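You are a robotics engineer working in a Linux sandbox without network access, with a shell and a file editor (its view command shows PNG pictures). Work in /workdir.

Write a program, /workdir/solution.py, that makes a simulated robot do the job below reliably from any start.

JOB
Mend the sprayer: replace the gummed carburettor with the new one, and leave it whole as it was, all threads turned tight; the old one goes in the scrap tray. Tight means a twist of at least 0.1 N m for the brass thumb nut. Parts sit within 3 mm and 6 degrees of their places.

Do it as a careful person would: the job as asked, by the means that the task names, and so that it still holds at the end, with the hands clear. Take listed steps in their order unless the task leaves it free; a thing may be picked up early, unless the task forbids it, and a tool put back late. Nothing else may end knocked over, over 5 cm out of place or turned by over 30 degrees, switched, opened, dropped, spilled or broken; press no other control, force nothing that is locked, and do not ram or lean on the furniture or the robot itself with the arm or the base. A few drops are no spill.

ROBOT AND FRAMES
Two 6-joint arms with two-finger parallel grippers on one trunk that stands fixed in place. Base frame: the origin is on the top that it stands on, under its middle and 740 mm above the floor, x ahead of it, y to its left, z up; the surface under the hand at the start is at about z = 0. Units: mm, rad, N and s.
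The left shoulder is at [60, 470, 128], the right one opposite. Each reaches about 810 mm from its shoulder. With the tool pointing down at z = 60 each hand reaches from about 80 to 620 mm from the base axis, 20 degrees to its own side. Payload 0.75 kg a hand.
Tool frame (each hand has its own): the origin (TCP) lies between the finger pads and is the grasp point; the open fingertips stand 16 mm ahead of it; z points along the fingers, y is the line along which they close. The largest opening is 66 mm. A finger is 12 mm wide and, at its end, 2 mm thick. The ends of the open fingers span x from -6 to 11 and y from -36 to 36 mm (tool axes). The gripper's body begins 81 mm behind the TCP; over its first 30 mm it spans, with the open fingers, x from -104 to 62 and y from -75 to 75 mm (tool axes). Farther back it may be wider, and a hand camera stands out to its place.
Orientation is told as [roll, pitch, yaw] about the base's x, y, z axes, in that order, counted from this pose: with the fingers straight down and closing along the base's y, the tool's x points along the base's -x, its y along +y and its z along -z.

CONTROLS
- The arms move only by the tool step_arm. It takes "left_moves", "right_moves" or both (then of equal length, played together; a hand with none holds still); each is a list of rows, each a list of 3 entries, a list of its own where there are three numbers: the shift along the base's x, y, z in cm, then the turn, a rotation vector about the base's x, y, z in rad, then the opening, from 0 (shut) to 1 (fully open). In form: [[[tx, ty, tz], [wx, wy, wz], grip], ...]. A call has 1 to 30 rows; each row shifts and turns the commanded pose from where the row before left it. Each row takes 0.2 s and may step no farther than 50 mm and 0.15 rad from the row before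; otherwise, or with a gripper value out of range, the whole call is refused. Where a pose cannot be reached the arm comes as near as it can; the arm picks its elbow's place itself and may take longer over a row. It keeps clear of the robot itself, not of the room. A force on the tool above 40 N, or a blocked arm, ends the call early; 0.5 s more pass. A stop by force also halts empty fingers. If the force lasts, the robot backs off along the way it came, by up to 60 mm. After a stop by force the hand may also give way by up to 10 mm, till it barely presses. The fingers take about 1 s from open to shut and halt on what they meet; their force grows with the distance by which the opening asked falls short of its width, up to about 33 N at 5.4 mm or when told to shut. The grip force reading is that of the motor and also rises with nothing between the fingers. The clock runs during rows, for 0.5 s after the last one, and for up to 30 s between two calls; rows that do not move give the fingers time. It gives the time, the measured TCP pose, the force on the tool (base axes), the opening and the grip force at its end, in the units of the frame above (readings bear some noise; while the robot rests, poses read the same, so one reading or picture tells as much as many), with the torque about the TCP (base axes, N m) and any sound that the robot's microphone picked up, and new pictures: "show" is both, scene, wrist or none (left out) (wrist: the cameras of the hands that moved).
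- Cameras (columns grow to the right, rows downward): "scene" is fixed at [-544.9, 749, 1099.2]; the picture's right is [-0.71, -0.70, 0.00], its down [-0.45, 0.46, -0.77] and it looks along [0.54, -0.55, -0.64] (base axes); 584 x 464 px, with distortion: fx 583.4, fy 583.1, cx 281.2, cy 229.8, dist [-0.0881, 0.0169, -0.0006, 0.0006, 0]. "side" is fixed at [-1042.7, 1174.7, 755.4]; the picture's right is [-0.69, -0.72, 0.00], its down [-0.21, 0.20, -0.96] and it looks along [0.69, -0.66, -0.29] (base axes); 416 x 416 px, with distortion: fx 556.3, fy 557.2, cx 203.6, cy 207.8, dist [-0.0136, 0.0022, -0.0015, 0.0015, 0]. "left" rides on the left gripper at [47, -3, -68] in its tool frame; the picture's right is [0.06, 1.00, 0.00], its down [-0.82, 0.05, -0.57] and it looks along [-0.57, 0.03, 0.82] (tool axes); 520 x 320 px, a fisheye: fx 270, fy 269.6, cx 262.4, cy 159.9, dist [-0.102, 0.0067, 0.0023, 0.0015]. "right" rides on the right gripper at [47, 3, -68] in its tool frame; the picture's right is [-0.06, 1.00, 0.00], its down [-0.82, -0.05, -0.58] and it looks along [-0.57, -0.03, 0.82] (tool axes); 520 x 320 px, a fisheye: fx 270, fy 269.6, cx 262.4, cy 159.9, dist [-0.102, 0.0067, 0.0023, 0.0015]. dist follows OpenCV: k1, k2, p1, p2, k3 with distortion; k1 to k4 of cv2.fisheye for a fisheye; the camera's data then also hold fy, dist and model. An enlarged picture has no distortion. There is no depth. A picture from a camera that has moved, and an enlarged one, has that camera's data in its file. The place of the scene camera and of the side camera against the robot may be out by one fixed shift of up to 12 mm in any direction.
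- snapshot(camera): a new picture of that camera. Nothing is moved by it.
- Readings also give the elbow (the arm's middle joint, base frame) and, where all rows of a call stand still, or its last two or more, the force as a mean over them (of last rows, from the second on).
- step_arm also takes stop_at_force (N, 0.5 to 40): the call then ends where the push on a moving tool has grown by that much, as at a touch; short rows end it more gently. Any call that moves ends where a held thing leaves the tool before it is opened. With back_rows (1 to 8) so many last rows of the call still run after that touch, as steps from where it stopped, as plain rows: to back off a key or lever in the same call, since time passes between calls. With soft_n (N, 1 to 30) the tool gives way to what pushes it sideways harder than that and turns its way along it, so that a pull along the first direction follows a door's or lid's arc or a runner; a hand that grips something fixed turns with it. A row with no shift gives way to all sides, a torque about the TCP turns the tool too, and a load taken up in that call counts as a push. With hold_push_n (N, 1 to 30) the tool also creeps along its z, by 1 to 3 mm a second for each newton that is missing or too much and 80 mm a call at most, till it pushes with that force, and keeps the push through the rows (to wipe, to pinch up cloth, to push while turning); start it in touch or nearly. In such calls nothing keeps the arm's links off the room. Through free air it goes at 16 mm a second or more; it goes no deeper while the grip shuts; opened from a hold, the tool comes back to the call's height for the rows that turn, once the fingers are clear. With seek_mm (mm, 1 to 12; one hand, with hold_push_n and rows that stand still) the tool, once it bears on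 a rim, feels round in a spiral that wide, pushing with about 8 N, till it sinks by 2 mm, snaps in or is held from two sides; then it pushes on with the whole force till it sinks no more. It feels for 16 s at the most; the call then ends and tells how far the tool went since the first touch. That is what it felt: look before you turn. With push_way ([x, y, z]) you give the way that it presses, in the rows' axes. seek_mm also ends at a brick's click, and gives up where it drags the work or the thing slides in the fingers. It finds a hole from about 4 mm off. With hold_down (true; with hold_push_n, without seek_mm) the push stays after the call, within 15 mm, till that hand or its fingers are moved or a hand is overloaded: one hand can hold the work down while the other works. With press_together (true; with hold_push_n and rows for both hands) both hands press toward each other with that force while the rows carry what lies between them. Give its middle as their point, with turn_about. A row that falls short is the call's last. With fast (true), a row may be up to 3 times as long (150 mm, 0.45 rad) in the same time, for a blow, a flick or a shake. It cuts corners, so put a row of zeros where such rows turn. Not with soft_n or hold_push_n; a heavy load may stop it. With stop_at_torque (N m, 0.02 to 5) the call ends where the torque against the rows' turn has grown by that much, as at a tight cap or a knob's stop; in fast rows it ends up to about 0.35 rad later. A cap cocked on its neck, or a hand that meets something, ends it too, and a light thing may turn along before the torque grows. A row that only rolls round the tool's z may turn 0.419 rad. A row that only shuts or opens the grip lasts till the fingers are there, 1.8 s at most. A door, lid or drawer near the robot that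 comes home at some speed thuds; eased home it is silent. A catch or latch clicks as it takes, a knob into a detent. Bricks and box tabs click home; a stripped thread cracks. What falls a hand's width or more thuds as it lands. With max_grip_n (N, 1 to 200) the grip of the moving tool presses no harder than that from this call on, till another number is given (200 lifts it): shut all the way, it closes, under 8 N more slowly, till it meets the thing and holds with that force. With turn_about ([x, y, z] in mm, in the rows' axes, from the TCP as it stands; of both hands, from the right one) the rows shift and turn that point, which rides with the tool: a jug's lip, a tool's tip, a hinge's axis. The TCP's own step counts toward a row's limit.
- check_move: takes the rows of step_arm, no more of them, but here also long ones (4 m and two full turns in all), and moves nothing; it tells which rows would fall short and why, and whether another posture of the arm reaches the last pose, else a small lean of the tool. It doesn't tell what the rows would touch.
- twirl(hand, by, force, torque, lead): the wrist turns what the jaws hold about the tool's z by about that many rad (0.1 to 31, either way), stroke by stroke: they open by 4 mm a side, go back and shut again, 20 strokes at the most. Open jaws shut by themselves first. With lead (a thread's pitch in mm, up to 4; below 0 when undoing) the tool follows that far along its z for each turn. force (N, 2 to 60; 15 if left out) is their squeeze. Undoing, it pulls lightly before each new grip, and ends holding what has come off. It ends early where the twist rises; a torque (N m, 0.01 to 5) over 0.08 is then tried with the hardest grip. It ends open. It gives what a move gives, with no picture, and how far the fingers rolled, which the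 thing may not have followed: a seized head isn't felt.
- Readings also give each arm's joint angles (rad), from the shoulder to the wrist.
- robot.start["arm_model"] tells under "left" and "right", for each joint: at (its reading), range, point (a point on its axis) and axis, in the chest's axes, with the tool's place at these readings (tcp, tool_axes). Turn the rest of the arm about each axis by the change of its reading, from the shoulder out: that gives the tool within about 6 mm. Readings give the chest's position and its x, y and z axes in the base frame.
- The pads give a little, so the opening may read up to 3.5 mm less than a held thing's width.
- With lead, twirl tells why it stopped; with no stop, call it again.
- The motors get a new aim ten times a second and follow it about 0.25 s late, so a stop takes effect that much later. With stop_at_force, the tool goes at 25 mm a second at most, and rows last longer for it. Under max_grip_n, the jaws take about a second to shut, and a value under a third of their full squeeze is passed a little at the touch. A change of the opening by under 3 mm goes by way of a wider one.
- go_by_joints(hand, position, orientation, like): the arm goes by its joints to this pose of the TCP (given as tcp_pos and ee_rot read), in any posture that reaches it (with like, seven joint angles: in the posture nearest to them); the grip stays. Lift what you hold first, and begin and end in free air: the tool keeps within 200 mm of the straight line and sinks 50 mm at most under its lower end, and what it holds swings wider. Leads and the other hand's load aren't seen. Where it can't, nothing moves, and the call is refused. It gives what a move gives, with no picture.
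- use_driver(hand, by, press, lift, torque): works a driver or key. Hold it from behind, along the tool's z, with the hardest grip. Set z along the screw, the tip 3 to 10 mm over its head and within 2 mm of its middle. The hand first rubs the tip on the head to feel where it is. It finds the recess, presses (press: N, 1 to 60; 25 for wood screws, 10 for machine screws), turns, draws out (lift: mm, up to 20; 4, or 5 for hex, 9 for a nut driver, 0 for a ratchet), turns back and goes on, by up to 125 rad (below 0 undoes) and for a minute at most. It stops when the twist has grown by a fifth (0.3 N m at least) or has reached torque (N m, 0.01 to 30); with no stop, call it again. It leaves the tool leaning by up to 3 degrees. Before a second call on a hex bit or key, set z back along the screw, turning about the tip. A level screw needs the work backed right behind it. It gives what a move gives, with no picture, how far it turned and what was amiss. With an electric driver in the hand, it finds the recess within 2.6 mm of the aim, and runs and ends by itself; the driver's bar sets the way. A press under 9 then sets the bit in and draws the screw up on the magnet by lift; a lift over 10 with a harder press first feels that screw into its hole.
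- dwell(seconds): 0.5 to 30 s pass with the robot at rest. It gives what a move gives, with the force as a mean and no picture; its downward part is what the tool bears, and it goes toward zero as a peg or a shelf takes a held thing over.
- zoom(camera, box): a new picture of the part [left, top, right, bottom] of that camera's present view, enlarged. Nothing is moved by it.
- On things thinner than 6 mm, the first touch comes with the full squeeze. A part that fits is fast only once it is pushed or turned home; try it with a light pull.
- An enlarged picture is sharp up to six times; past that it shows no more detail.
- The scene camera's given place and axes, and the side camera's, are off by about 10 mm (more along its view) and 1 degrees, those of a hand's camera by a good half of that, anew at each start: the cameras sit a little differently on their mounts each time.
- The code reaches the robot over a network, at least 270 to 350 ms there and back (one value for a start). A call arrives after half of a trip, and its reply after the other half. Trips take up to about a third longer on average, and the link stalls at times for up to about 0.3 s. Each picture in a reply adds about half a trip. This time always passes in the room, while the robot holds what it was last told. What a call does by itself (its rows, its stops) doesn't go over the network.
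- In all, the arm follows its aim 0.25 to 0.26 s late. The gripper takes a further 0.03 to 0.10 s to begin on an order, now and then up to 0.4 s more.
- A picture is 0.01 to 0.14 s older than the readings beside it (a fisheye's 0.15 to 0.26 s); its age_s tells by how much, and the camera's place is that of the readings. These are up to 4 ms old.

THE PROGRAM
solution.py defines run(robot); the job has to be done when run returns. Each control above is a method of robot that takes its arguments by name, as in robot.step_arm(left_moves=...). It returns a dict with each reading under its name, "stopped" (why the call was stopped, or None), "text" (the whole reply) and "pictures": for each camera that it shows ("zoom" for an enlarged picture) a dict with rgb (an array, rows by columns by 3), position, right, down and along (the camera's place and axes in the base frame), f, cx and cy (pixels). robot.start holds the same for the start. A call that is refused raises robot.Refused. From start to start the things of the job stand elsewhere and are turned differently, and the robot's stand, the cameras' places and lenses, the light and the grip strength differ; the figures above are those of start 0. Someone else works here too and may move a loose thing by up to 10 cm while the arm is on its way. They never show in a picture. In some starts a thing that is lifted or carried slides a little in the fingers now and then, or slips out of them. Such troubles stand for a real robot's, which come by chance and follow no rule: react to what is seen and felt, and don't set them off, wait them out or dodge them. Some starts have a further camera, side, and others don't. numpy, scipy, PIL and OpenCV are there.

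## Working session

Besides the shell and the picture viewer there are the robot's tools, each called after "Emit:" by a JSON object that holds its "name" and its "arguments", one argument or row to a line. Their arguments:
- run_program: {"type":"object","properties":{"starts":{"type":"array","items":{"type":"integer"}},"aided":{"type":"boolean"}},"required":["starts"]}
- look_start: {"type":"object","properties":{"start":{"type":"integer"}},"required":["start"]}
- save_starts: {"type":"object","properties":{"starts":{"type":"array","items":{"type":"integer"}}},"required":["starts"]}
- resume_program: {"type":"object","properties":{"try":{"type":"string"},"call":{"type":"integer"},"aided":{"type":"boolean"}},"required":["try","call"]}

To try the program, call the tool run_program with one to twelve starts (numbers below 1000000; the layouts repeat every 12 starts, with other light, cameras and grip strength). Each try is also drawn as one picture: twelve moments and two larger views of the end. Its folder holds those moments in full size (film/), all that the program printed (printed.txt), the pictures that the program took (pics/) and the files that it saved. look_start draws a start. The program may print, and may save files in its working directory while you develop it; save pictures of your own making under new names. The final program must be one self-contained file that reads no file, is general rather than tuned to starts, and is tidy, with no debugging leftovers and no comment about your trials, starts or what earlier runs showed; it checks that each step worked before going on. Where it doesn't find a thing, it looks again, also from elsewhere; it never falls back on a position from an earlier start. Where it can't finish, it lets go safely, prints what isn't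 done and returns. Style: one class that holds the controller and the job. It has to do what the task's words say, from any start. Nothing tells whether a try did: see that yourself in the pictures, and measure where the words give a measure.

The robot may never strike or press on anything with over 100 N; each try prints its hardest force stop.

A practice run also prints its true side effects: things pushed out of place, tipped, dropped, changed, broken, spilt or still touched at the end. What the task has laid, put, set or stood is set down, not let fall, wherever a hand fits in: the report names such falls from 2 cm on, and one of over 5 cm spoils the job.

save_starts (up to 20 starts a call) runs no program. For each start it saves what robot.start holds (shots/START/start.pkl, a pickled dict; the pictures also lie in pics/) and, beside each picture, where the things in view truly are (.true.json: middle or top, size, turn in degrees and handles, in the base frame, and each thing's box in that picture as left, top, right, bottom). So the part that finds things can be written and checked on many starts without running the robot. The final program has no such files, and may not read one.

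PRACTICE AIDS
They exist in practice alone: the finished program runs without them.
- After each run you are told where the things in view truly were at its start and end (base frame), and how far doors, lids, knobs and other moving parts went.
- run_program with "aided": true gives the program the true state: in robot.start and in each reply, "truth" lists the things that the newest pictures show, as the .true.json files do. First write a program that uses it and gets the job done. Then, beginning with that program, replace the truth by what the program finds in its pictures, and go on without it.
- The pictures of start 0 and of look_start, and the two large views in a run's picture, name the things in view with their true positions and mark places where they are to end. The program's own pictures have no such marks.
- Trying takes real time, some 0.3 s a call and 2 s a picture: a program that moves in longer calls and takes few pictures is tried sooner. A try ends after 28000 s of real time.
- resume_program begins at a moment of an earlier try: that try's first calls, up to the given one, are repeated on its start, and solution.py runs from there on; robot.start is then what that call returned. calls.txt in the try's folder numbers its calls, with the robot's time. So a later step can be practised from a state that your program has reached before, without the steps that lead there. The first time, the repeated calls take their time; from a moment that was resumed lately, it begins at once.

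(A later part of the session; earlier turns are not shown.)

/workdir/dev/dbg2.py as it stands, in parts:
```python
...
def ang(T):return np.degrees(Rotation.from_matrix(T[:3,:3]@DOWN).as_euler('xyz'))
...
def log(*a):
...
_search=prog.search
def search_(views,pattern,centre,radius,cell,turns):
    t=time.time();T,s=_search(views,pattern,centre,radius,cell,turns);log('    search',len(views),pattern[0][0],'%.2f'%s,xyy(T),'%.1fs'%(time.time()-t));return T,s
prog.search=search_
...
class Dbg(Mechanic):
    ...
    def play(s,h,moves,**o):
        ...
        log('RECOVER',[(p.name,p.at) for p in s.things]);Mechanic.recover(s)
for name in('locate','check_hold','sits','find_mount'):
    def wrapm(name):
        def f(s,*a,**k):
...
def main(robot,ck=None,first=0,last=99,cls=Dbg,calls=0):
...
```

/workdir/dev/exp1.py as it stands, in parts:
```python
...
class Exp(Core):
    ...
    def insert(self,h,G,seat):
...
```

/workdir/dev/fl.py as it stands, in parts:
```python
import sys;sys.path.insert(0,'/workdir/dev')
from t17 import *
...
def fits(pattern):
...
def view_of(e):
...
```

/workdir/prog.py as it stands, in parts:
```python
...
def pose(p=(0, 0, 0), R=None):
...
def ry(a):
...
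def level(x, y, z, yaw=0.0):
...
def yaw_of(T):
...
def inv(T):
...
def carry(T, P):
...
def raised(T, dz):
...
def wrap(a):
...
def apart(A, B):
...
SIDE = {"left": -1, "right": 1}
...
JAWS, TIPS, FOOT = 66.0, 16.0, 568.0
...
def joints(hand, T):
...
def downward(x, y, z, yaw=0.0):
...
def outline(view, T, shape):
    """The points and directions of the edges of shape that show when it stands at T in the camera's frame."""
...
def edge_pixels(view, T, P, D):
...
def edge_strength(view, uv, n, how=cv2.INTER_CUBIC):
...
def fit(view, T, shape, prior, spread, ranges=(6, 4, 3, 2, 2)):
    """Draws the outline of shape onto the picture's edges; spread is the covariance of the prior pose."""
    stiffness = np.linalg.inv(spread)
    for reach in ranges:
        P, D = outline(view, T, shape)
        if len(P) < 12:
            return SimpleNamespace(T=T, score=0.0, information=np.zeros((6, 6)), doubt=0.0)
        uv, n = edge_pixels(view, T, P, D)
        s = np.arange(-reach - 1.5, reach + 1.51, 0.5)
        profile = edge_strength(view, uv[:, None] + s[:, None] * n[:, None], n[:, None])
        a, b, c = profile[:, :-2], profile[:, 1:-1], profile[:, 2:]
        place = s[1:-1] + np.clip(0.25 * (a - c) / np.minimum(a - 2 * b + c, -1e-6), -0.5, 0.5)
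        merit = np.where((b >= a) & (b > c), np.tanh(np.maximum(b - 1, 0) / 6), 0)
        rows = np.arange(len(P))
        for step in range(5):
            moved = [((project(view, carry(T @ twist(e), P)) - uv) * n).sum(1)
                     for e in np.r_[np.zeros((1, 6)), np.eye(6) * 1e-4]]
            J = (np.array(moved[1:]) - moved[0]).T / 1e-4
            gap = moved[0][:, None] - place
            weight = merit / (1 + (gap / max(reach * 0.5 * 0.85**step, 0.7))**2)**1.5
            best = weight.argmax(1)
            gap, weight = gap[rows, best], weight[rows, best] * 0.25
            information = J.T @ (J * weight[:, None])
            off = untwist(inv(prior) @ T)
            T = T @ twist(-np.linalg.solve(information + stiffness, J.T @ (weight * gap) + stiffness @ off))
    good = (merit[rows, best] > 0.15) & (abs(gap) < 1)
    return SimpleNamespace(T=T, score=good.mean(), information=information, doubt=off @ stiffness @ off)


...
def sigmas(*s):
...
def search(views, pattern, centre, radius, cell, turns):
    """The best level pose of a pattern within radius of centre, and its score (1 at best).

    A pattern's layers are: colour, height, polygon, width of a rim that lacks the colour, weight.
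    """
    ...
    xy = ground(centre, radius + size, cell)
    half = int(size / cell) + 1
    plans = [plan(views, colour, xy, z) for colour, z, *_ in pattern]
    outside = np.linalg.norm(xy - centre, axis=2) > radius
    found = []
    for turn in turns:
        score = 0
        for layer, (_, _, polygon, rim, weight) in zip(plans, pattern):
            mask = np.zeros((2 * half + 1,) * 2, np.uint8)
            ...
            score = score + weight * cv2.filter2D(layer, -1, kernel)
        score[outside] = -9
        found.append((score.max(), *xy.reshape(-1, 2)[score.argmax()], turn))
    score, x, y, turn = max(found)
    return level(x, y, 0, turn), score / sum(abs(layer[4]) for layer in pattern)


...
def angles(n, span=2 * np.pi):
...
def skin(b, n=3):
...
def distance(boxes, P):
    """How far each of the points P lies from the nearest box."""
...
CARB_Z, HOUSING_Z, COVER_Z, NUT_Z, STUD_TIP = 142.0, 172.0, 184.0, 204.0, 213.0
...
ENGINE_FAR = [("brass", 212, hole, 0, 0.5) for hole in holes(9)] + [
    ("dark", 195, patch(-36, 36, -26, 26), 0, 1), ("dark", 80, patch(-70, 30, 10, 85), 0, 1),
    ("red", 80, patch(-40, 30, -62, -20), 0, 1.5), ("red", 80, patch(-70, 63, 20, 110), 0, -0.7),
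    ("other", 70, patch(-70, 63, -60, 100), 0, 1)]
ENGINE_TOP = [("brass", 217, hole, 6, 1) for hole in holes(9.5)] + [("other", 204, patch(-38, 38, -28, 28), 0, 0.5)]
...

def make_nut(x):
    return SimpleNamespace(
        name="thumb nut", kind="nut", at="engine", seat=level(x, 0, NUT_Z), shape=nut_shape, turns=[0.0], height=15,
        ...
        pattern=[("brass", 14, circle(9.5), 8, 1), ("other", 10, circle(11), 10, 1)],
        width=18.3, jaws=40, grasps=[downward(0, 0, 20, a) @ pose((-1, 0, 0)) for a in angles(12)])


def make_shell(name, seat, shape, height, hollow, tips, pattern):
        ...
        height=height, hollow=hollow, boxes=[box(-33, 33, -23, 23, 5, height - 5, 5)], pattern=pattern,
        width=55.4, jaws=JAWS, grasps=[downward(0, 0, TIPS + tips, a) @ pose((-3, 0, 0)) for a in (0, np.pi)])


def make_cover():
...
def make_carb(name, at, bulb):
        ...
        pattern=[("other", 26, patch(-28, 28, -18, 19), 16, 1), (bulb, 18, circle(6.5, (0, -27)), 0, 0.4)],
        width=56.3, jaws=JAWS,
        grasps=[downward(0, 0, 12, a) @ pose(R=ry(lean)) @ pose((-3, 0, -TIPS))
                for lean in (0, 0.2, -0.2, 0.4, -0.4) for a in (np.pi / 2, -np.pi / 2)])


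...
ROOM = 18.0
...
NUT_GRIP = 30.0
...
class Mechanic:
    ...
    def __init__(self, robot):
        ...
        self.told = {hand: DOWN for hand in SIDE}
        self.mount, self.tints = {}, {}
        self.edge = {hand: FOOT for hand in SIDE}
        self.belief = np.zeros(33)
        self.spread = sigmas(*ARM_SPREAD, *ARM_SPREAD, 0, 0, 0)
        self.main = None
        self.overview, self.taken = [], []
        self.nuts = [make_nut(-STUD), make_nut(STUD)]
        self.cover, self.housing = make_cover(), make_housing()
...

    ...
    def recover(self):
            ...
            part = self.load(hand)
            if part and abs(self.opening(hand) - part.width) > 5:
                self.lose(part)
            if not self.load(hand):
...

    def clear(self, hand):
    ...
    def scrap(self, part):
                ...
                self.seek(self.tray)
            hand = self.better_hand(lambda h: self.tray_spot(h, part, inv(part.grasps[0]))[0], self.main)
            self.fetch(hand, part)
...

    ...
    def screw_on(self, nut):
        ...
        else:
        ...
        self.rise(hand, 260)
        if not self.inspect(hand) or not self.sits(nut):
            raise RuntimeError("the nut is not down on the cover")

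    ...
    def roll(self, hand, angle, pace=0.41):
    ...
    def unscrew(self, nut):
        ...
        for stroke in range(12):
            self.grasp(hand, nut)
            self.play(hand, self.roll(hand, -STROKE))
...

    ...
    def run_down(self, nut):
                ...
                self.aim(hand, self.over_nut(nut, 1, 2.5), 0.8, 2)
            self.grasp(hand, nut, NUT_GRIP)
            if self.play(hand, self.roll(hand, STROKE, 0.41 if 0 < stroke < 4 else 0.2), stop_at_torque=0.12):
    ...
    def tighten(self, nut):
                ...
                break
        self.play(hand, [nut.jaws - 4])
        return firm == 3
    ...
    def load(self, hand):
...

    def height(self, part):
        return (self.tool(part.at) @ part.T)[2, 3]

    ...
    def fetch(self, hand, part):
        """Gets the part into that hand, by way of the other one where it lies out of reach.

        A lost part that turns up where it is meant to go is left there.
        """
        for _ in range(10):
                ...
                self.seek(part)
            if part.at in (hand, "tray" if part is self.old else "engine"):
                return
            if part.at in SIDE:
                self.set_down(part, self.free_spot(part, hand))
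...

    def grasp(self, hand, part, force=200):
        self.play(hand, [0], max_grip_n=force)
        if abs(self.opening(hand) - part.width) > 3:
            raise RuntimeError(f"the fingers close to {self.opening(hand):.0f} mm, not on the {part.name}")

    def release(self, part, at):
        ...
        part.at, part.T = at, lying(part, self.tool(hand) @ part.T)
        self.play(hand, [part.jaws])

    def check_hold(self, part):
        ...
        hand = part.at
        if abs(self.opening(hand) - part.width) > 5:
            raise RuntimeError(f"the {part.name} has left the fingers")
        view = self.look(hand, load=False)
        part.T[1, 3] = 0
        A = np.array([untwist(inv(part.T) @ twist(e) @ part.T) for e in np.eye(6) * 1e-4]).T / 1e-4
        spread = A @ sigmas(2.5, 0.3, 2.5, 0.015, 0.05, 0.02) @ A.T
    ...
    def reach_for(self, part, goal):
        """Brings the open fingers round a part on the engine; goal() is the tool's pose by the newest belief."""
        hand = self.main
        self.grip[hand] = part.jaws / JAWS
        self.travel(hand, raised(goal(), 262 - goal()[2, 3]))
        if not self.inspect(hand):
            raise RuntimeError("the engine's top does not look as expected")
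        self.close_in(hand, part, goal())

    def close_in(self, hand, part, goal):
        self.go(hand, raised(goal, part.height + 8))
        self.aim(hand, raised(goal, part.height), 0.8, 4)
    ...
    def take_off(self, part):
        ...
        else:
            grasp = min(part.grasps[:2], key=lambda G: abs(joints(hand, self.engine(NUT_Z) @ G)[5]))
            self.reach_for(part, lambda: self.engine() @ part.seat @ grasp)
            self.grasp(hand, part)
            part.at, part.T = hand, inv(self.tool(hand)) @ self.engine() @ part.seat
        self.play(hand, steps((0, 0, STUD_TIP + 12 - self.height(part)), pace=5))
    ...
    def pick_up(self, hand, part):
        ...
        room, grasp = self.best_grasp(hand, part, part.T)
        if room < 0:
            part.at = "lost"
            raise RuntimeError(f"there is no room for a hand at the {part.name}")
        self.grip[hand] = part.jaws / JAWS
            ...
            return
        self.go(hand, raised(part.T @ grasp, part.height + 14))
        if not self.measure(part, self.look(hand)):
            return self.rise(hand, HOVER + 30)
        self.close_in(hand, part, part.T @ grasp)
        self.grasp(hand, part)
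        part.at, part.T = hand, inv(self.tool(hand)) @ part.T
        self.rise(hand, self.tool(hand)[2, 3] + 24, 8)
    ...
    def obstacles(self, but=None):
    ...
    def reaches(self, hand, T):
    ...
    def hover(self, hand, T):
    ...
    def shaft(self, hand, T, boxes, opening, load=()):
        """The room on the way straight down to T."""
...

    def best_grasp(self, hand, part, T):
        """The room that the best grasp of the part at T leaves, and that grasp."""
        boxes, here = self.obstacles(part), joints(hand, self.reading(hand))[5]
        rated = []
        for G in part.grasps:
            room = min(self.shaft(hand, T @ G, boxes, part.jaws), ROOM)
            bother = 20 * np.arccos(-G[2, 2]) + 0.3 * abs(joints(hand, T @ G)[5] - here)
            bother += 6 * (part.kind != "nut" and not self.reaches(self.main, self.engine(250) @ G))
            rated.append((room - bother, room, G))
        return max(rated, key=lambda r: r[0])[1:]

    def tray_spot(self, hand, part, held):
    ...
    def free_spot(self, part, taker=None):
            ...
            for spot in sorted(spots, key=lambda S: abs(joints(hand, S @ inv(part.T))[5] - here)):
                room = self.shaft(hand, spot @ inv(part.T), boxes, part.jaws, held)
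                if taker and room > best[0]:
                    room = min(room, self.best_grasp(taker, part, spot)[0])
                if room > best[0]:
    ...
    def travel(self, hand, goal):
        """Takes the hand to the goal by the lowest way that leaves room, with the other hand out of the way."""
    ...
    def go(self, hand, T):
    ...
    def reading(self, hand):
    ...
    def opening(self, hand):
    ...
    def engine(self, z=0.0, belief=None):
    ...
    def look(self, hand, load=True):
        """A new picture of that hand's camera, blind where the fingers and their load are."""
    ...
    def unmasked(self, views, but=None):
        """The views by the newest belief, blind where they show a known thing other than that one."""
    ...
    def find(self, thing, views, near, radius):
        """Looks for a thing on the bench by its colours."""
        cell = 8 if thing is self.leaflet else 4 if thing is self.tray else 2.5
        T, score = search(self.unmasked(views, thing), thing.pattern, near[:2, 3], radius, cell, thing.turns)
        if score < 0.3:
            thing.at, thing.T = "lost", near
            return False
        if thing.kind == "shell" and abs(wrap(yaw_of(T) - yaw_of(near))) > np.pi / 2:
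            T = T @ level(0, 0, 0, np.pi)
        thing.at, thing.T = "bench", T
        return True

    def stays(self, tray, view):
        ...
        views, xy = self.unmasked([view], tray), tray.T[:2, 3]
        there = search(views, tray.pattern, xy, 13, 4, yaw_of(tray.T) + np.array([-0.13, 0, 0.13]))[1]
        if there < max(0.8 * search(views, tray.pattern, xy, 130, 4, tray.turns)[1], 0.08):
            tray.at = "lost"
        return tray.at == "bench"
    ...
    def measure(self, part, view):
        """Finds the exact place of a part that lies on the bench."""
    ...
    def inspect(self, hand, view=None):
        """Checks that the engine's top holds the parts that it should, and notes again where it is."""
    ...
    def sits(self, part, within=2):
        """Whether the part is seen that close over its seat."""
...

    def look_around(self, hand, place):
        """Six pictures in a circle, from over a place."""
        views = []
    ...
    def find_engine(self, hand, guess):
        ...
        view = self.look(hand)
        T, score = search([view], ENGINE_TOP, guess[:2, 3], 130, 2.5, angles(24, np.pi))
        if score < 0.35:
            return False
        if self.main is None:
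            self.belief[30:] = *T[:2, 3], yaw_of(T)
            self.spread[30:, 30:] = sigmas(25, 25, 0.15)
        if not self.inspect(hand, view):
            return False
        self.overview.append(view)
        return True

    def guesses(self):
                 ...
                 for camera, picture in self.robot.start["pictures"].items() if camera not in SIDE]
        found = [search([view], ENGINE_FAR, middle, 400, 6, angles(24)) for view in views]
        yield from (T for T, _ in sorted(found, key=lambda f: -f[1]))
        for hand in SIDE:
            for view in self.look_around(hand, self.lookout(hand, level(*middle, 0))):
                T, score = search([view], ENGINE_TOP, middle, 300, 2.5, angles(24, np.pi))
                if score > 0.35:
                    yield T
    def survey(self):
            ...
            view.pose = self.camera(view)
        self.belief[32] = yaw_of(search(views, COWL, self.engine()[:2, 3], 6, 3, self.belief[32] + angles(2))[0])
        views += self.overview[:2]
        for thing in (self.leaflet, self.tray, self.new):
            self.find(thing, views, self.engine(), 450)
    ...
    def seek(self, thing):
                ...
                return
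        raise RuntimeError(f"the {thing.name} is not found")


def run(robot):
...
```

View /tmp/m.png

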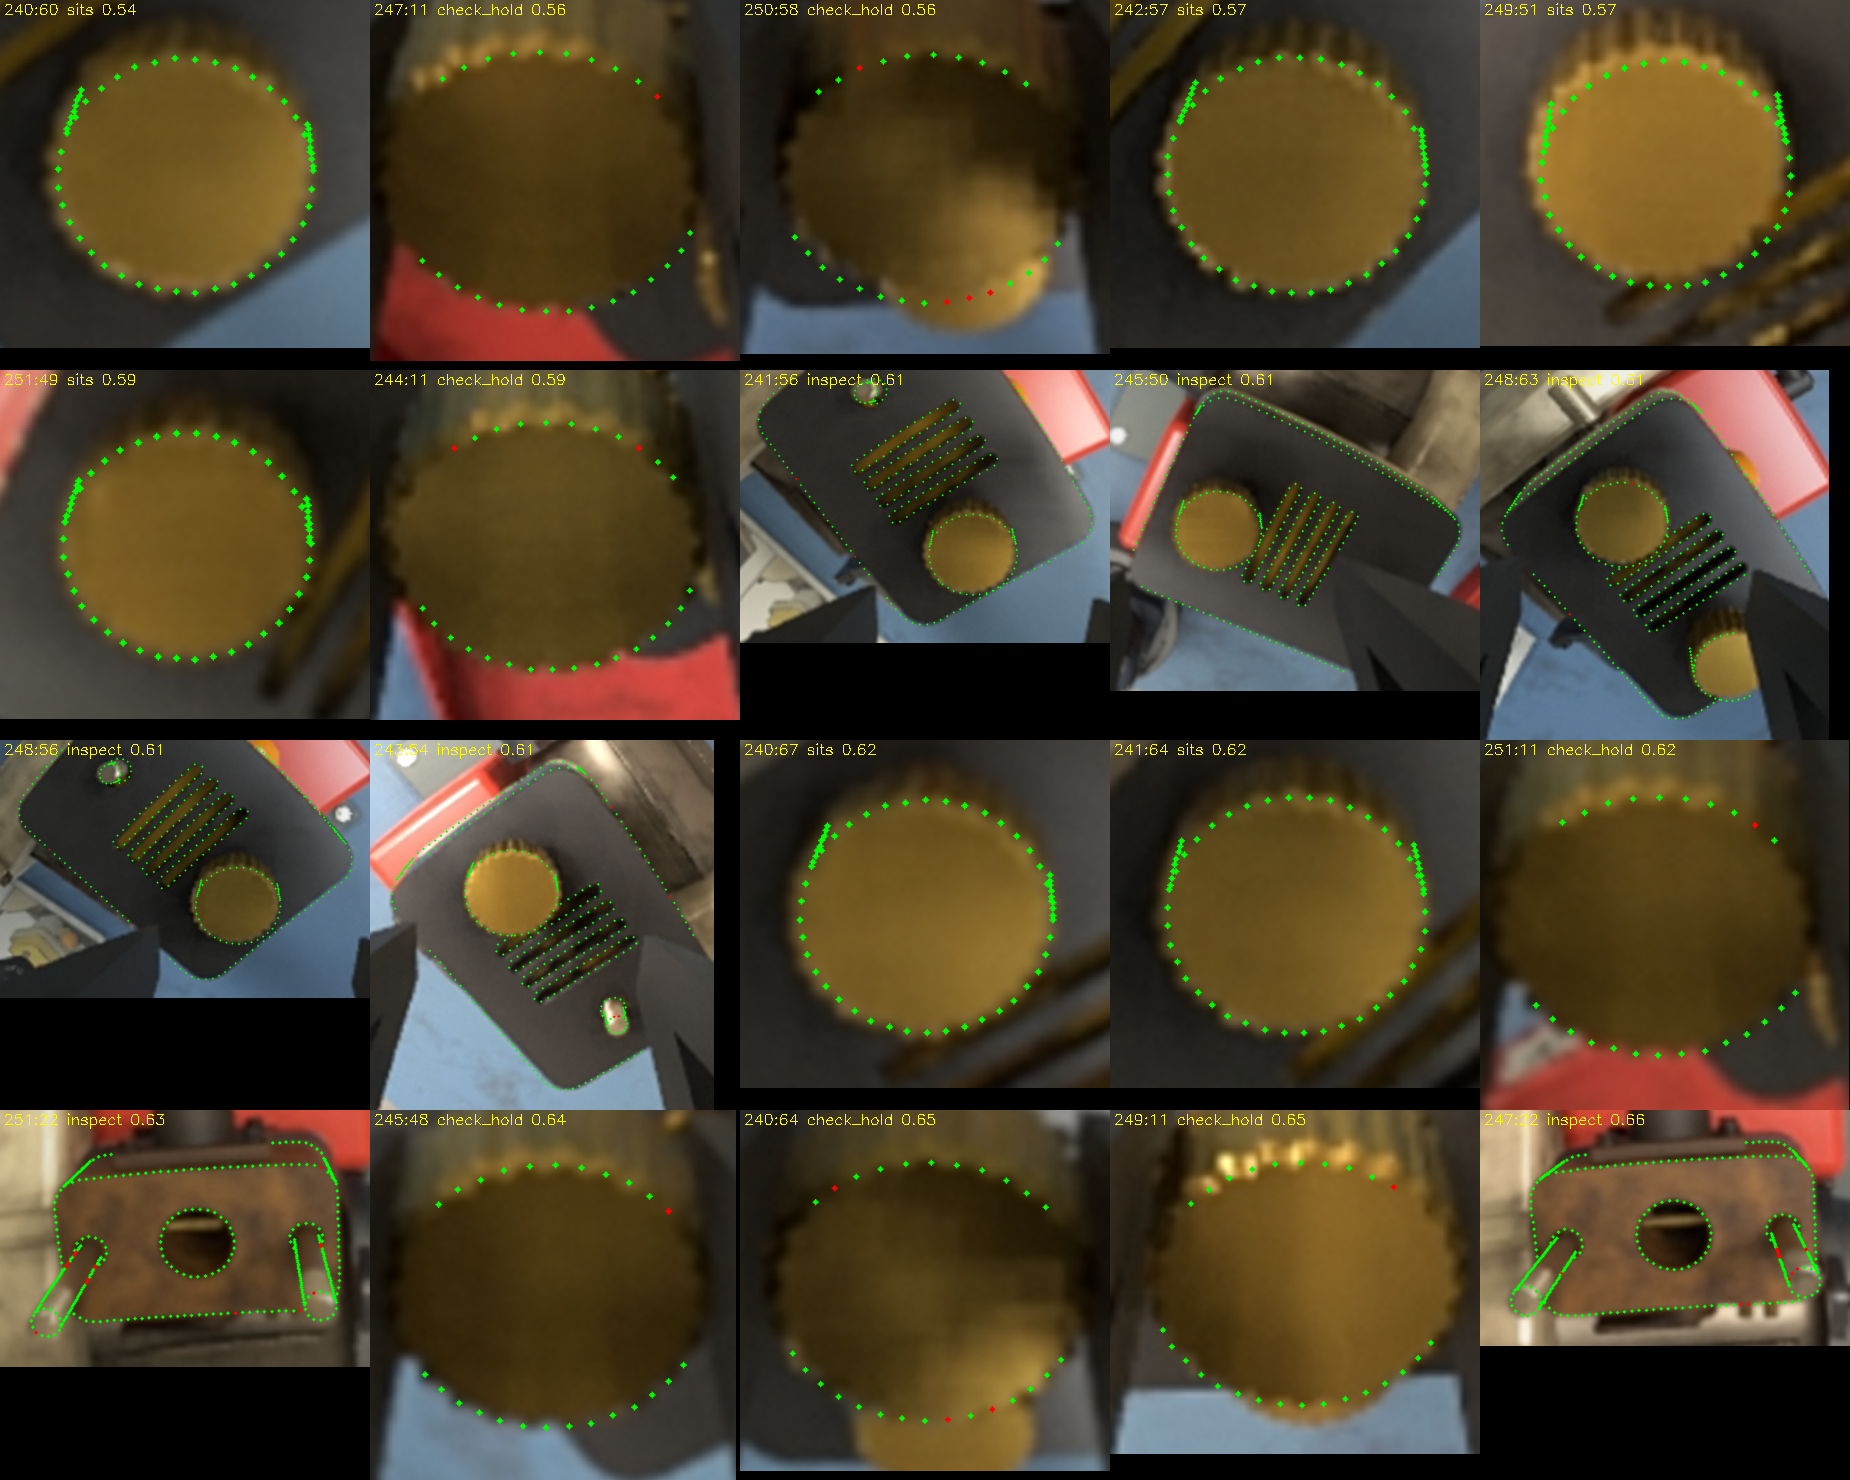

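```bash
cd /workdir && cat > /tmp/a.py <<'E'
import sys;sys.path.insert(0,'/workdir/dev')
from fl import *
import collections
def score(view,T,shape,mm):
    P,D=outline(view,T,shape)
    if len(P)<12:return 0
    uv,n=edge_pixels(view,T,P,D);s=np.arange(-3.5,3.51,.5)
    pr=edge_strength(view,uv[:,None]+s[:,None]*n[:,None],n[:,None])
    a,b,c=pr[:,:-2],pr[:,1:-1],pr[:,2:]
    place=s[1:-1]+np.clip(0.25*(a-c)/np.minimum(a-2*b+c,-1e-6),-.5,.5)
    merit=np.where((b>=a)&(b>c),np.tanh(np.maximum(b-1,0)/6),0)
    best=(merit/(1+(place/.7)**2)**1.5).argmax(1);r=np.arange(len(P))
    tol=np.maximum(1,mm*view.f[0]/np.linalg.norm(carry(T,P),axis=1))
    return ((merit[r,best]>.15)&(abs(place[r,best])<tol)).mean()
S=collections.defaultdict(list);rng=np.random.default_rng(0)
for e in fits('runs/027_*'):
    if e.score<.45 or e.tag=='find_mount':continue
    v=view_of(e);k=(e.tag,len(e.shape)==1 and len(e.shape[0].lines)<60)
    a=rng.uniform(0,7);W=e.T@level(25*np.cos(a),25*np.sin(a),0,rng.normal()*.3)
    w=fit(v,W,e.shape,W,e.spread).T
    S[k].append([score(v,e.T,e.shape,mm) for mm in(0,.45,.6)]+[score(v,w,e.shape,mm) for mm in(0,.45,.6)])
for k,v in S.items():
    v=np.array(v);print(k,len(v),'true min',v[:,:3].min(0).round(2).tolist(),'p10',np.percentile(v[:,:3],10,0).round(2).tolist(),'false p90',np.percentile(v[:,3:],90,0).round(2).tolist(),'max',v[:,3:].max(0).round(2).tolist())
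E
python3 /tmp/a.py
cat > dev/t18.py <<'E'
# how often a part that was moved by 5..10 cm leaves no room
import sys;sys.path.insert(0,'/workdir/dev')
from rp import *
import glob,collections
rng=np.random.default_rng(0);S=collections.defaultdict(list)
def G(tips,yaws,leans,shifts,back):return [downward(s,0,tips+5*abs(l),a)@pose(R=ry(l))@pose((-back,0,-TIPS)) for l in leans for a in yaws for s in shifts]
for d in sorted(glob.glob('runs/027_*')):
    L0=pickle.load(open(d+'/log.pkl','rb'))
    m=Dbg(NS(start=L0[2],calls=0));c8=pickle.load(open(d+'/ck8.pkl','rb'));c1=pickle.load(open(d+'/ck1.pkl','rb'))
    for name,c in(('cover',c8),('nut',c8),('new',c1)):
        vars(m).update(c);part=m.nuts[0] if name=='nut' else getattr(m,name);T0=part.T
        sets={'cover':[part.grasps,G(4.5,(0,np.pi),(0,.3,-.3,.55,-.55),(0,),3),G(4.5,(0,np.pi),(0,.3,-.3,.55,-.55),(0,18,-18),3)],
              'nut':[part.grasps,G(4,angles(12),(0,.4,-.4),(0,),1)],
              'new':[part.grasps,G(10,(np.pi/2,-np.pi/2),(0,.2,-.2,.4,-.4,.6,-.6),(0,),3)]}[name]
        n=0
        while n<25:
            a=rng.uniform(0,7);r=rng.uniform(50,100);T=pose((r*np.cos(a),r*np.sin(a),0))@T0
            P=np.concatenate([carry(T,skin(b)) for b in part.boxes]);bx=m.obstacles(part)
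            if distance(bx,P).min()<0 or P[:,0].min()<-55:continue
            n+=1;row=[];keep=part.grasps
            for g in sets:
                part.grasps=g;row.append(max(m.best_grasp(h,part,T)[0] for h in SIDE))
            part.grasps=keep;S[name].append(row)
for k,v in S.items():v=np.array(v);print(k,'no room',(v<0).mean(0).round(3).tolist(),'<-10',(v<-10).mean(0).round(3).tolist())
E
python3 dev/t18.py
```

```text
('inspect', False) 236 true min [0.6, 0.6, 0.66] p10 [0.72, 0.72, 0.77] false p90 [0.23, 0.23, 0.25] max [0.38, 0.38, 0.38]
('check_hold', True) 93 true min [0.56, 0.6, 0.68] p10 [0.67, 0.83, 0.88] false p90 [0.28, 0.33, 0.39] max [0.55, 0.55, 0.68]
('check_hold', False) 199 true min [0.67, 0.76, 0.8] p10 [0.77, 0.87, 0.91] false p90 [0.21, 0.28, 0.33] max [0.34, 0.39, 0.47]
('measure', False) 97 true min [0.77, 0.77, 0.79] p10 [0.84, 0.84, 0.85] false p90 [0.28, 0.28, 0.29] max [0.35, 0.35, 0.35]
('measure', True) 44 true min [0.61, 0.61, 0.7] p10 [0.68, 0.7, 0.79] false p90 [0.19, 0.19, 0.21] max [0.27, 0.27, 0.37]
('sits', True) 22 true min [0.5, 0.54, 0.64] p10 [0.59, 0.59, 0.7] false p90 [0.32, 0.32, 0.41] max [0.36, 0.36, 0.45]
cover no room [0.113, 0.043, 0.007] <-10 [0.037, 0.003, 0.0]
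nut no room [0.197, 0.023] <-10 [0.097, 0.007]
new no room [0.057, 0.07] <-10 [0.01, 0.007]
```

```bash
cd /workdir && cat > /tmp/ed.py <<'E'
s=open('prog.py').read()
def rep(a,b,n=1):
    global s
    assert s.count(a)==n,(s.count(a),a)
    s=s.replace(a,b)
rep("""    good = (merit[rows, best] > 0.15) & (abs(gap) < 1)
""","""    close = abs(gap) < np.maximum(0.6 * view.f[0] / np.linalg.norm(carry(T, P), axis=1), 1)
    good = close & (merit[rows, best] > 0.15)
""")
# search: several candidates
rep('''    """The best level pose of a pattern within radius of centre, and its score (1 at best).
''','''    """The four best level poses of a pattern within radius of centre, each with its score (1 at best).
''')
rep("""    outside = np.linalg.norm(xy - centre, axis=2) > radius
    found = []
    for turn in turns:
        score = 0
""","""    best, turned = np.full(xy.shape[:2], -9.0), np.zeros(xy.shape[:2])
    for turn in turns:
        score = 0
""")
rep("""        score[outside] = -9
        found.append((score.max(), *xy.reshape(-1, 2)[score.argmax()], turn))
    score, x, y, turn = max(found)
    return level(x, y, 0, turn), score / sum(abs(layer[4]) for layer in pattern)
""","""        best, turned = np.maximum(best, score), np.where(score > best, turn, turned)
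    best[np.linalg.norm(xy - centre, axis=2) > radius] = -9
    found = []
    for _ in range(4):
        i = np.unravel_index(best.argmax(), best.shape)
        found.append((level(*xy[i], 0, turned[i]), best[i] / sum(abs(layer[4]) for layer in pattern)))
        best[np.linalg.norm(xy - xy[i], axis=2) < max(0.4 * size, 20)] = -9
    return found
""")
rep("""        T, score = search(self.unmasked(views, thing), thing.pattern, near[:2, 3], radius, cell, thing.turns)
        if score < 0.3:
            thing.at, thing.T = "lost", near
            return False
        if thing.kind == "shell" and abs(wrap(yaw_of(T) - yaw_of(near))) > np.pi / 2:
            T = T @ level(0, 0, 0, np.pi)
        thing.at, thing.T = "bench", T
        return True
""","""        for T, score in search(self.unmasked(views, thing), thing.pattern, near[:2, 3], radius, cell, thing.turns):
            if score > 0.3 and all(apart(T, wrong) > 18 for wrong in self.mistaken):
                if thing.kind == "shell" and abs(wrap(yaw_of(T) - yaw_of(near))) > np.pi / 2:
                    T = T @ level(0, 0, 0, np.pi)
                thing.at, thing.T = "bench", T
                return True
        thing.at, thing.T = "lost", near
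        return False
""")
rep("""        there = search(views, tray.pattern, xy, 13, 4, yaw_of(tray.T) + np.array([-0.13, 0, 0.13]))[1]
        if there < max(0.8 * search(views, tray.pattern, xy, 130, 4, tray.turns)[1], 0.08):
""","""        there = search(views, tray.pattern, xy, 13, 4, yaw_of(tray.T) + np.array([-0.13, 0, 0.13]))[0][1]
        if there < max(0.8 * search(views, tray.pattern, xy, 130, 4, tray.turns)[0][1], 0.08):
""")
rep("""        T, score = search([view], ENGINE_TOP, guess[:2, 3], 130, 2.5, angles(24, np.pi))
        if score < 0.35:
            return False
        if self.main is None:
            self.belief[30:] = *T[:2, 3], yaw_of(T)
            self.spread[30:, 30:] = sigmas(25, 25, 0.15)
        if not self.inspect(hand, view):
            return False
        self.overview.append(view)
        return True
""","""        for T, score in search([view], ENGINE_TOP, guess[:2, 3], 130, 2.5, angles(24, np.pi)):
            if self.main is None:
                self.belief[30:] = *T[:2, 3], yaw_of(T)
                self.spread[30:, 30:] = sigmas(25, 25, 0.15)
            if score > 0.35 and self.inspect(hand, view):
                self.glimpses[hand] = view
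                return True
        return False
""")
rep("""        found = [search([view], ENGINE_FAR, middle, 400, 6, angles(24)) for view in views]
""","""        found = [search([view], ENGINE_FAR, middle, 400, 6, angles(24))[0] for view in views]
""")
rep("""                T, score = search([view], ENGINE_TOP, middle, 300, 2.5, angles(24, np.pi))
""","""                T, score = search([view], ENGINE_TOP, middle, 300, 2.5, angles(24, np.pi))[0]
""")
rep("""self.belief[32] + angles(2))[0])
        views += self.overview[:2]
""","""self.belief[32] + angles(2))[0][0])
        views += self.glimpses.values()
""")
rep("""        self.mount, self.tints = {}, {}
""","""        self.mount, self.tints, self.glimpses = {}, {}, {}
""")
rep("""        self.overview, self.taken = [], []
""","""        self.overview, self.taken, self.mistaken = [], [], []
""")
rep("""                return
        raise RuntimeError(f"the {thing.name} is not found")
""","""                return
        self.mistaken.clear()
        raise RuntimeError(f"the {thing.name} is not found")
""")
# grasps
rep("""def make_nut(x):
""",'''def grasps(width, tips, yaws, leans=(0,), places=((0, 0),), handy=False, back=3.0):
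    """Ways to take a part, with the fingertips that high at these places; a handy one also serves to fit it."""
    return [SimpleNamespace(T=downward(*xy, tips, yaw) @ pose(R=ry(lean)) @ pose((-back, 0, -TIPS)),
                            width=width, jaws=min(width + 22, JAWS), handy=handy)
            for xy in places for lean in leans for yaw in yaws]


def make_nut(x):
''')
rep("""        width=18.3, jaws=40, grasps=[downward(0, 0, 20, a) @ pose((-1, 0, 0)) for a in angles(12)])
""","""        grasps=grasps(18.3, 4, angles(12), handy=True, back=1) + grasps(18.3, 5, angles(12), (0.4, -0.4)))
""")
rep("""        width=55.4, jaws=JAWS, grasps=[downward(0, 0, TIPS + tips, a) @ pose((-3, 0, 0)) for a in (0, np.pi)])
""","""        grasps=grasps(55.4, tips, angles(2), handy=True)
        + grasps(55.4, tips + 2.5, angles(2), (0, 0.3, -0.3, 0.55, -0.55), ((0, 0), (18, 0), (-18, 0))))
""")
rep("""        width=56.3, jaws=JAWS,
        grasps=[downward(0, 0, 12, a) @ pose(R=ry(lean)) @ pose((-3, 0, -TIPS))
                for lean in (0, 0.2, -0.2, 0.4, -0.4) for a in (np.pi / 2, -np.pi / 2)])
""","""        grasps=grasps(56.3, 12, (np.pi / 2, -np.pi / 2), (0, 0.2, -0.2, 0.4, -0.4), handy=True)
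        + grasps(35.3, 14, angles(2), (0, 0.3, -0.3), ((18, -2), (-18, -2))))
""")
rep("""        self.main = None
""","""        self.main = None
        self.hold = {}
""")
rep("""            if part and abs(self.opening(hand) - part.width) > 5:
""","""            if part and not self.holds(hand):
""")
rep("""inv(part.grasps[0]))[0], self.main)""","""inv(part.grasps[0].T))[0], self.main)""")
rep("self.grasp(hand, nut)","self.grasp(hand, nut.grasps[0])")
rep("self.grasp(hand, nut, NUT_GRIP)","self.grasp(hand, nut.grasps[0], NUT_GRIP)",2)
rep("self.play(hand, [nut.jaws - 4])","self.play(hand, [36])")
rep("""    def height(self, part):
""","""    def holds(self, hand, within=5):
        return abs(self.opening(hand) - self.hold[hand].width) < within

    def height(self, part):
""")
rep('''        """Gets the part into that hand, by way of the other one where it lies out of reach.

        A lost part that turns up where it is meant to go is left there.
''','''        """Gets the part into that hand; where it lies awkwardly, either hand first moves it to a better place.

        A lost part that turns up where it is meant to go is left there.
''')
rep("""            if part.at in (hand, "tray" if part is self.old else "engine"):
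                return
""","""            if part.at == ("tray" if part is self.old else "engine") or (part.at == hand and self.hold[hand].handy):
                return
""")
rep("""    def grasp(self, hand, part, force=200):
        self.play(hand, [0], max_grip_n=force)
        if abs(self.opening(hand) - part.width) > 3:
            raise RuntimeError(f"the fingers close to {self.opening(hand):.0f} mm, not on the {part.name}")
""","""    def grasp(self, hand, grasp, force=200):
        self.hold[hand] = grasp
        self.play(hand, [0], max_grip_n=force)
        if not self.holds(hand, 3):
            raise RuntimeError(f"the fingers close to {self.opening(hand):.0f} mm instead of {grasp.width:.0f}")
""")
rep("""        self.play(hand, [part.jaws])
""","""        self.play(hand, [self.hold[hand].jaws])
""")
rep("""        if abs(self.opening(hand) - part.width) > 5:
            raise RuntimeError(f"the {part.name} has left the fingers")
        view = self.look(hand, load=False)
        part.T[1, 3] = 0
""","""        if not self.holds(hand):
            raise RuntimeError(f"the {part.name} has left the fingers")
        view = self.look(hand, load=False)
        part.T[1, 3] -= (part.T @ self.hold[hand].T)[1, 3]
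""")
rep("""        self.grip[hand] = part.jaws / JAWS
        self.travel(hand, raised(goal(), 262 - goal()[2, 3]))
        if not self.inspect(hand):
""","""        self.grip[hand] = part.grasps[0].jaws / JAWS
        self.travel(hand, raised(goal(), 262 - goal()[2, 3]))
        if not self.confirms(lambda: self.inspect(hand)):
""")
rep("""key=lambda G: abs(joints(hand, self.engine(NUT_Z) @ G)[5]))
            self.reach_for(part, lambda: self.engine() @ part.seat @ grasp)
            self.grasp(hand, part)
""","""key=lambda g: abs(joints(hand, self.engine(NUT_Z) @ g.T)[5]))
            self.reach_for(part, lambda: self.engine() @ part.seat @ grasp.T)
            self.grasp(hand, grasp)
""")
rep("""        self.grip[hand] = part.jaws / JAWS
        self.travel(hand, self.hover(hand, part.T @ grasp))
        before = part.T
        view = self.look(hand)
        if not (self.find(part, [view], before, 130) and self.measure(part, view)):
            part.at = "lost"
            return
""","""        self.grip[hand] = grasp.jaws / JAWS
        self.travel(hand, self.hover(hand, part.T @ grasp.T))
        before = part.T
        view = self.look(hand)
        if not (self.find(part, [view], before, 130) and self.measure(part, view)):
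            self.mistaken.append(part.T)
            part.at, part.T = "lost", before
            return
""")
rep("self.go(hand, raised(part.T @ grasp, part.height + 14))","self.go(hand, raised(part.T @ grasp.T, part.height + 14))")
rep("""        self.close_in(hand, part, part.T @ grasp)
        self.grasp(hand, part)
""","""        self.close_in(hand, part, part.T @ grasp.T)
        self.grasp(hand, grasp)
        self.mistaken.clear()
""")
rep('''    def best_grasp(self, hand, part, T):
        """The room that the best grasp of the part at T leaves, and that grasp."""
        boxes, here = self.obstacles(part), joints(hand, self.reading(hand))[5]
        rated = []
        for G in part.grasps:
            room = min(self.shaft(hand, T @ G, boxes, part.jaws), ROOM)
            bother = 20 * np.arccos(-G[2, 2]) + 0.3 * abs(joints(hand, T @ G)[5] - here)
            bother += 6 * (part.kind != "nut" and not self.reaches(self.main, self.engine(250) @ G))
            rated.append((room - bother, room, G))
        return max(rated, key=lambda r: r[0])[1:]
''','''    def serves(self, part, grasp):
        """Whether the part can be fitted with that grasp."""
        return grasp.handy and (part is not self.new or self.reaches(self.main, self.engine(250) @ grasp.T))

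    def best_grasp(self, hand, part, T, any_way=True):
        """The room that the best grasp of the part at T leaves, and that grasp."""
        boxes, here = self.obstacles(part), joints(hand, self.reading(hand))[5]
        rated = []
        for grasp in part.grasps:
            if any_way or self.serves(part, grasp):
                room = min(self.shaft(hand, T @ grasp.T, boxes, grasp.jaws), ROOM)
                bother = 16 * np.arccos(-grasp.T[2, 2]) + 0.3 * abs(joints(hand, T @ grasp.T)[5] - here)
                bother += 0.1 * abs(grasp.T[0, 3]) + 10 * (not self.serves(part, grasp)) + 50 * (room < 2)
                rated.append((room - bother, room, grasp))
        return max(rated, key=lambda r: r[0])[1:]
''')
rep("""            if part.at == ("tray" if part is self.old else "engine") or (part.at == hand and self.hold[hand].handy):
                return
""","""            if part.at == ("tray" if part is self.old else "engine"):
                return
            if part.at == hand and self.serves(part, self.hold[hand]):
                return
""")
rep("boxes, part.jaws, held)","boxes, self.hold[hand].jaws, held)")
rep("self.best_grasp(taker, part, spot)[0]","self.best_grasp(taker, part, spot, any_way=False)[0]")
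rep("""        if not self.inspect(hand) or not self.sits(nut):
""","""        if not self.confirms(lambda: self.inspect(hand) and self.sits(nut)):
""")
rep('''    def look_around(self, hand, place):
''','''    def confirms(self, check):
        """Whether check() holds, seen from here or else with the wrist rolled aside."""
        if check():
            return True
        hand = self.main
        turn = np.copysign(1.0, -SIDE[hand] * joints(hand, self.reading(hand))[5])
        self.play(hand, self.roll(hand, turn))
        seen = check()
        self.play(hand, self.roll(hand, -turn))
        return seen

    def look_around(self, hand, place):
''')
open('prog.py','w').write(s)
d=open('dev/dbg2.py').read()
d=d.replace("T,s=_search(views,pattern,centre,radius,cell,turns);log(","r=_search(views,pattern,centre,radius,cell,turns);T,s=r[0];log(").replace("(time.time()-t));return T,s","(time.time()-t),'next %.2f'%r[1][1]);return r")
open('dev/dbg2.py','w').write(d)
E
python3 /tmp/ed.py && grep -n "\.width\|\.jaws" prog.py && cat > dev/t18.py <<'E'
# how often a part that was moved by 5..10 cm leaves no room
import sys;sys.path.insert(0,'/workdir/dev')
from rp import *
import glob,collections
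rng=np.random.default_rng(0);S=collections.defaultdict(list);t=0
for d in sorted(glob.glob('runs/027_*')):
    L0=pickle.load(open(d+'/log.pkl','rb'))
    m=Dbg(NS(start=L0[2],calls=0));c8=pickle.load(open(d+'/ck8.pkl','rb'));c1=pickle.load(open(d+'/ck1.pkl','rb'))
    gs={'cover':make_cover().grasps,'nut':make_nut(0).grasps,'new':make_carb('','','').grasps}
    for name,c in(('cover',c8),('nut',c8),('new',c1)):
        vars(m).update(c);part=m.nuts[0] if name=='nut' else getattr(m,name);T0=part.T;part.grasps=gs[name]
        n=0
        while n<25:
            a=rng.uniform(0,7);r=rng.uniform(50,100);T=pose((r*np.cos(a),r*np.sin(a),0))@T0
            P=np.concatenate([carry(T,skin(b)) for b in part.boxes]);bx=m.obstacles(part)
            if distance(bx,P).min()<0 or P[:,0].min()<-55:continue
            n+=1;t0=time.time();room,g=max((m.best_grasp(h,part,T) for h in SIDE),key=lambda r:r[0]);t=max(t,time.time()-t0)
            S[name].append((room<0,room<5,not m.serves(part,g)))
for k,v in S.items():print(k,'no room, tight, awkward',np.mean(v,0).round(3).tolist())
print(t)
E
python3 dev/t18.py
```

```text
899:        return abs(self.opening(hand) - self.hold[hand].width) < within
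936:            raise RuntimeError(f"the fingers close to {self.opening(hand):.0f} mm instead of {grasp.width:.0f}")
941:        self.play(hand, [self.hold[hand].jaws])
964:        self.grip[hand] = part.grasps[0].jaws / JAWS
1003:        self.grip[hand] = grasp.jaws / JAWS
1127:                room = min(self.shaft(hand, T @ grasp.T, boxes, grasp.jaws), ROOM)
1170:                room = self.shaft(hand, spot @ inv(part.T), boxes, self.hold[hand].jaws, held)
cover no room, tight, awkward [0.007, 0.023, 0.223]
nut no room, tight, awkward [0.023, 0.057, 0.21]
new no room, tight, awkward [0.01, 0.053, 0.107]
0.28315138816833496
```

```bash
cd /workdir && sed -i 's/        if room < 0:\n            part.at = "lost"/X/' prog.py && python3 - <<'E'
s=open('/workdir/prog.py').read()
a='''        if room < 0:
            part.at = "lost"
'''
assert s.count(a)==1
s=s.replace(a,a.replace('< 0','< -8'))
open('/workdir/prog.py','w').write(s)
E
cat > dev/awk.py <<'E'
import dbg2
from dbg2 import *
class Awk(Dbg):
    def pick_up(s,hand,part):
        done=s.__dict__.setdefault('done',[]);keep=part.grasps
        if not any(p is part for p in done):
            rng=np.random.default_rng(int(s.now['t']*10))
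            bad=[g for g in keep if not g.handy and s.shaft(hand,part.T@g.T,s.obstacles(part),g.jaws)>8]
            if bad:
                g=bad[rng.integers(len(bad))];part.grasps=[g];log('AWK',part.name,g.T[:3,3],ang(g.T))
        try:
            room,g=Dbg.best_grasp(s,hand,part,part.T);part.grasps=keep
            s.best_grasp=lambda *a,**k:(room,g)
            Dbg.pick_up(s,hand,part)
        finally:
            del s.best_grasp
        if part.at==hand:done.append(part)
E
cat > solution.py <<'E'
import sys
sys.path.insert(0,'/workdir/dev')
import dbg2,awk
def run(robot):dbg2.main(robot,cls=awk.Awk)
E
```

```text
(no output)
```

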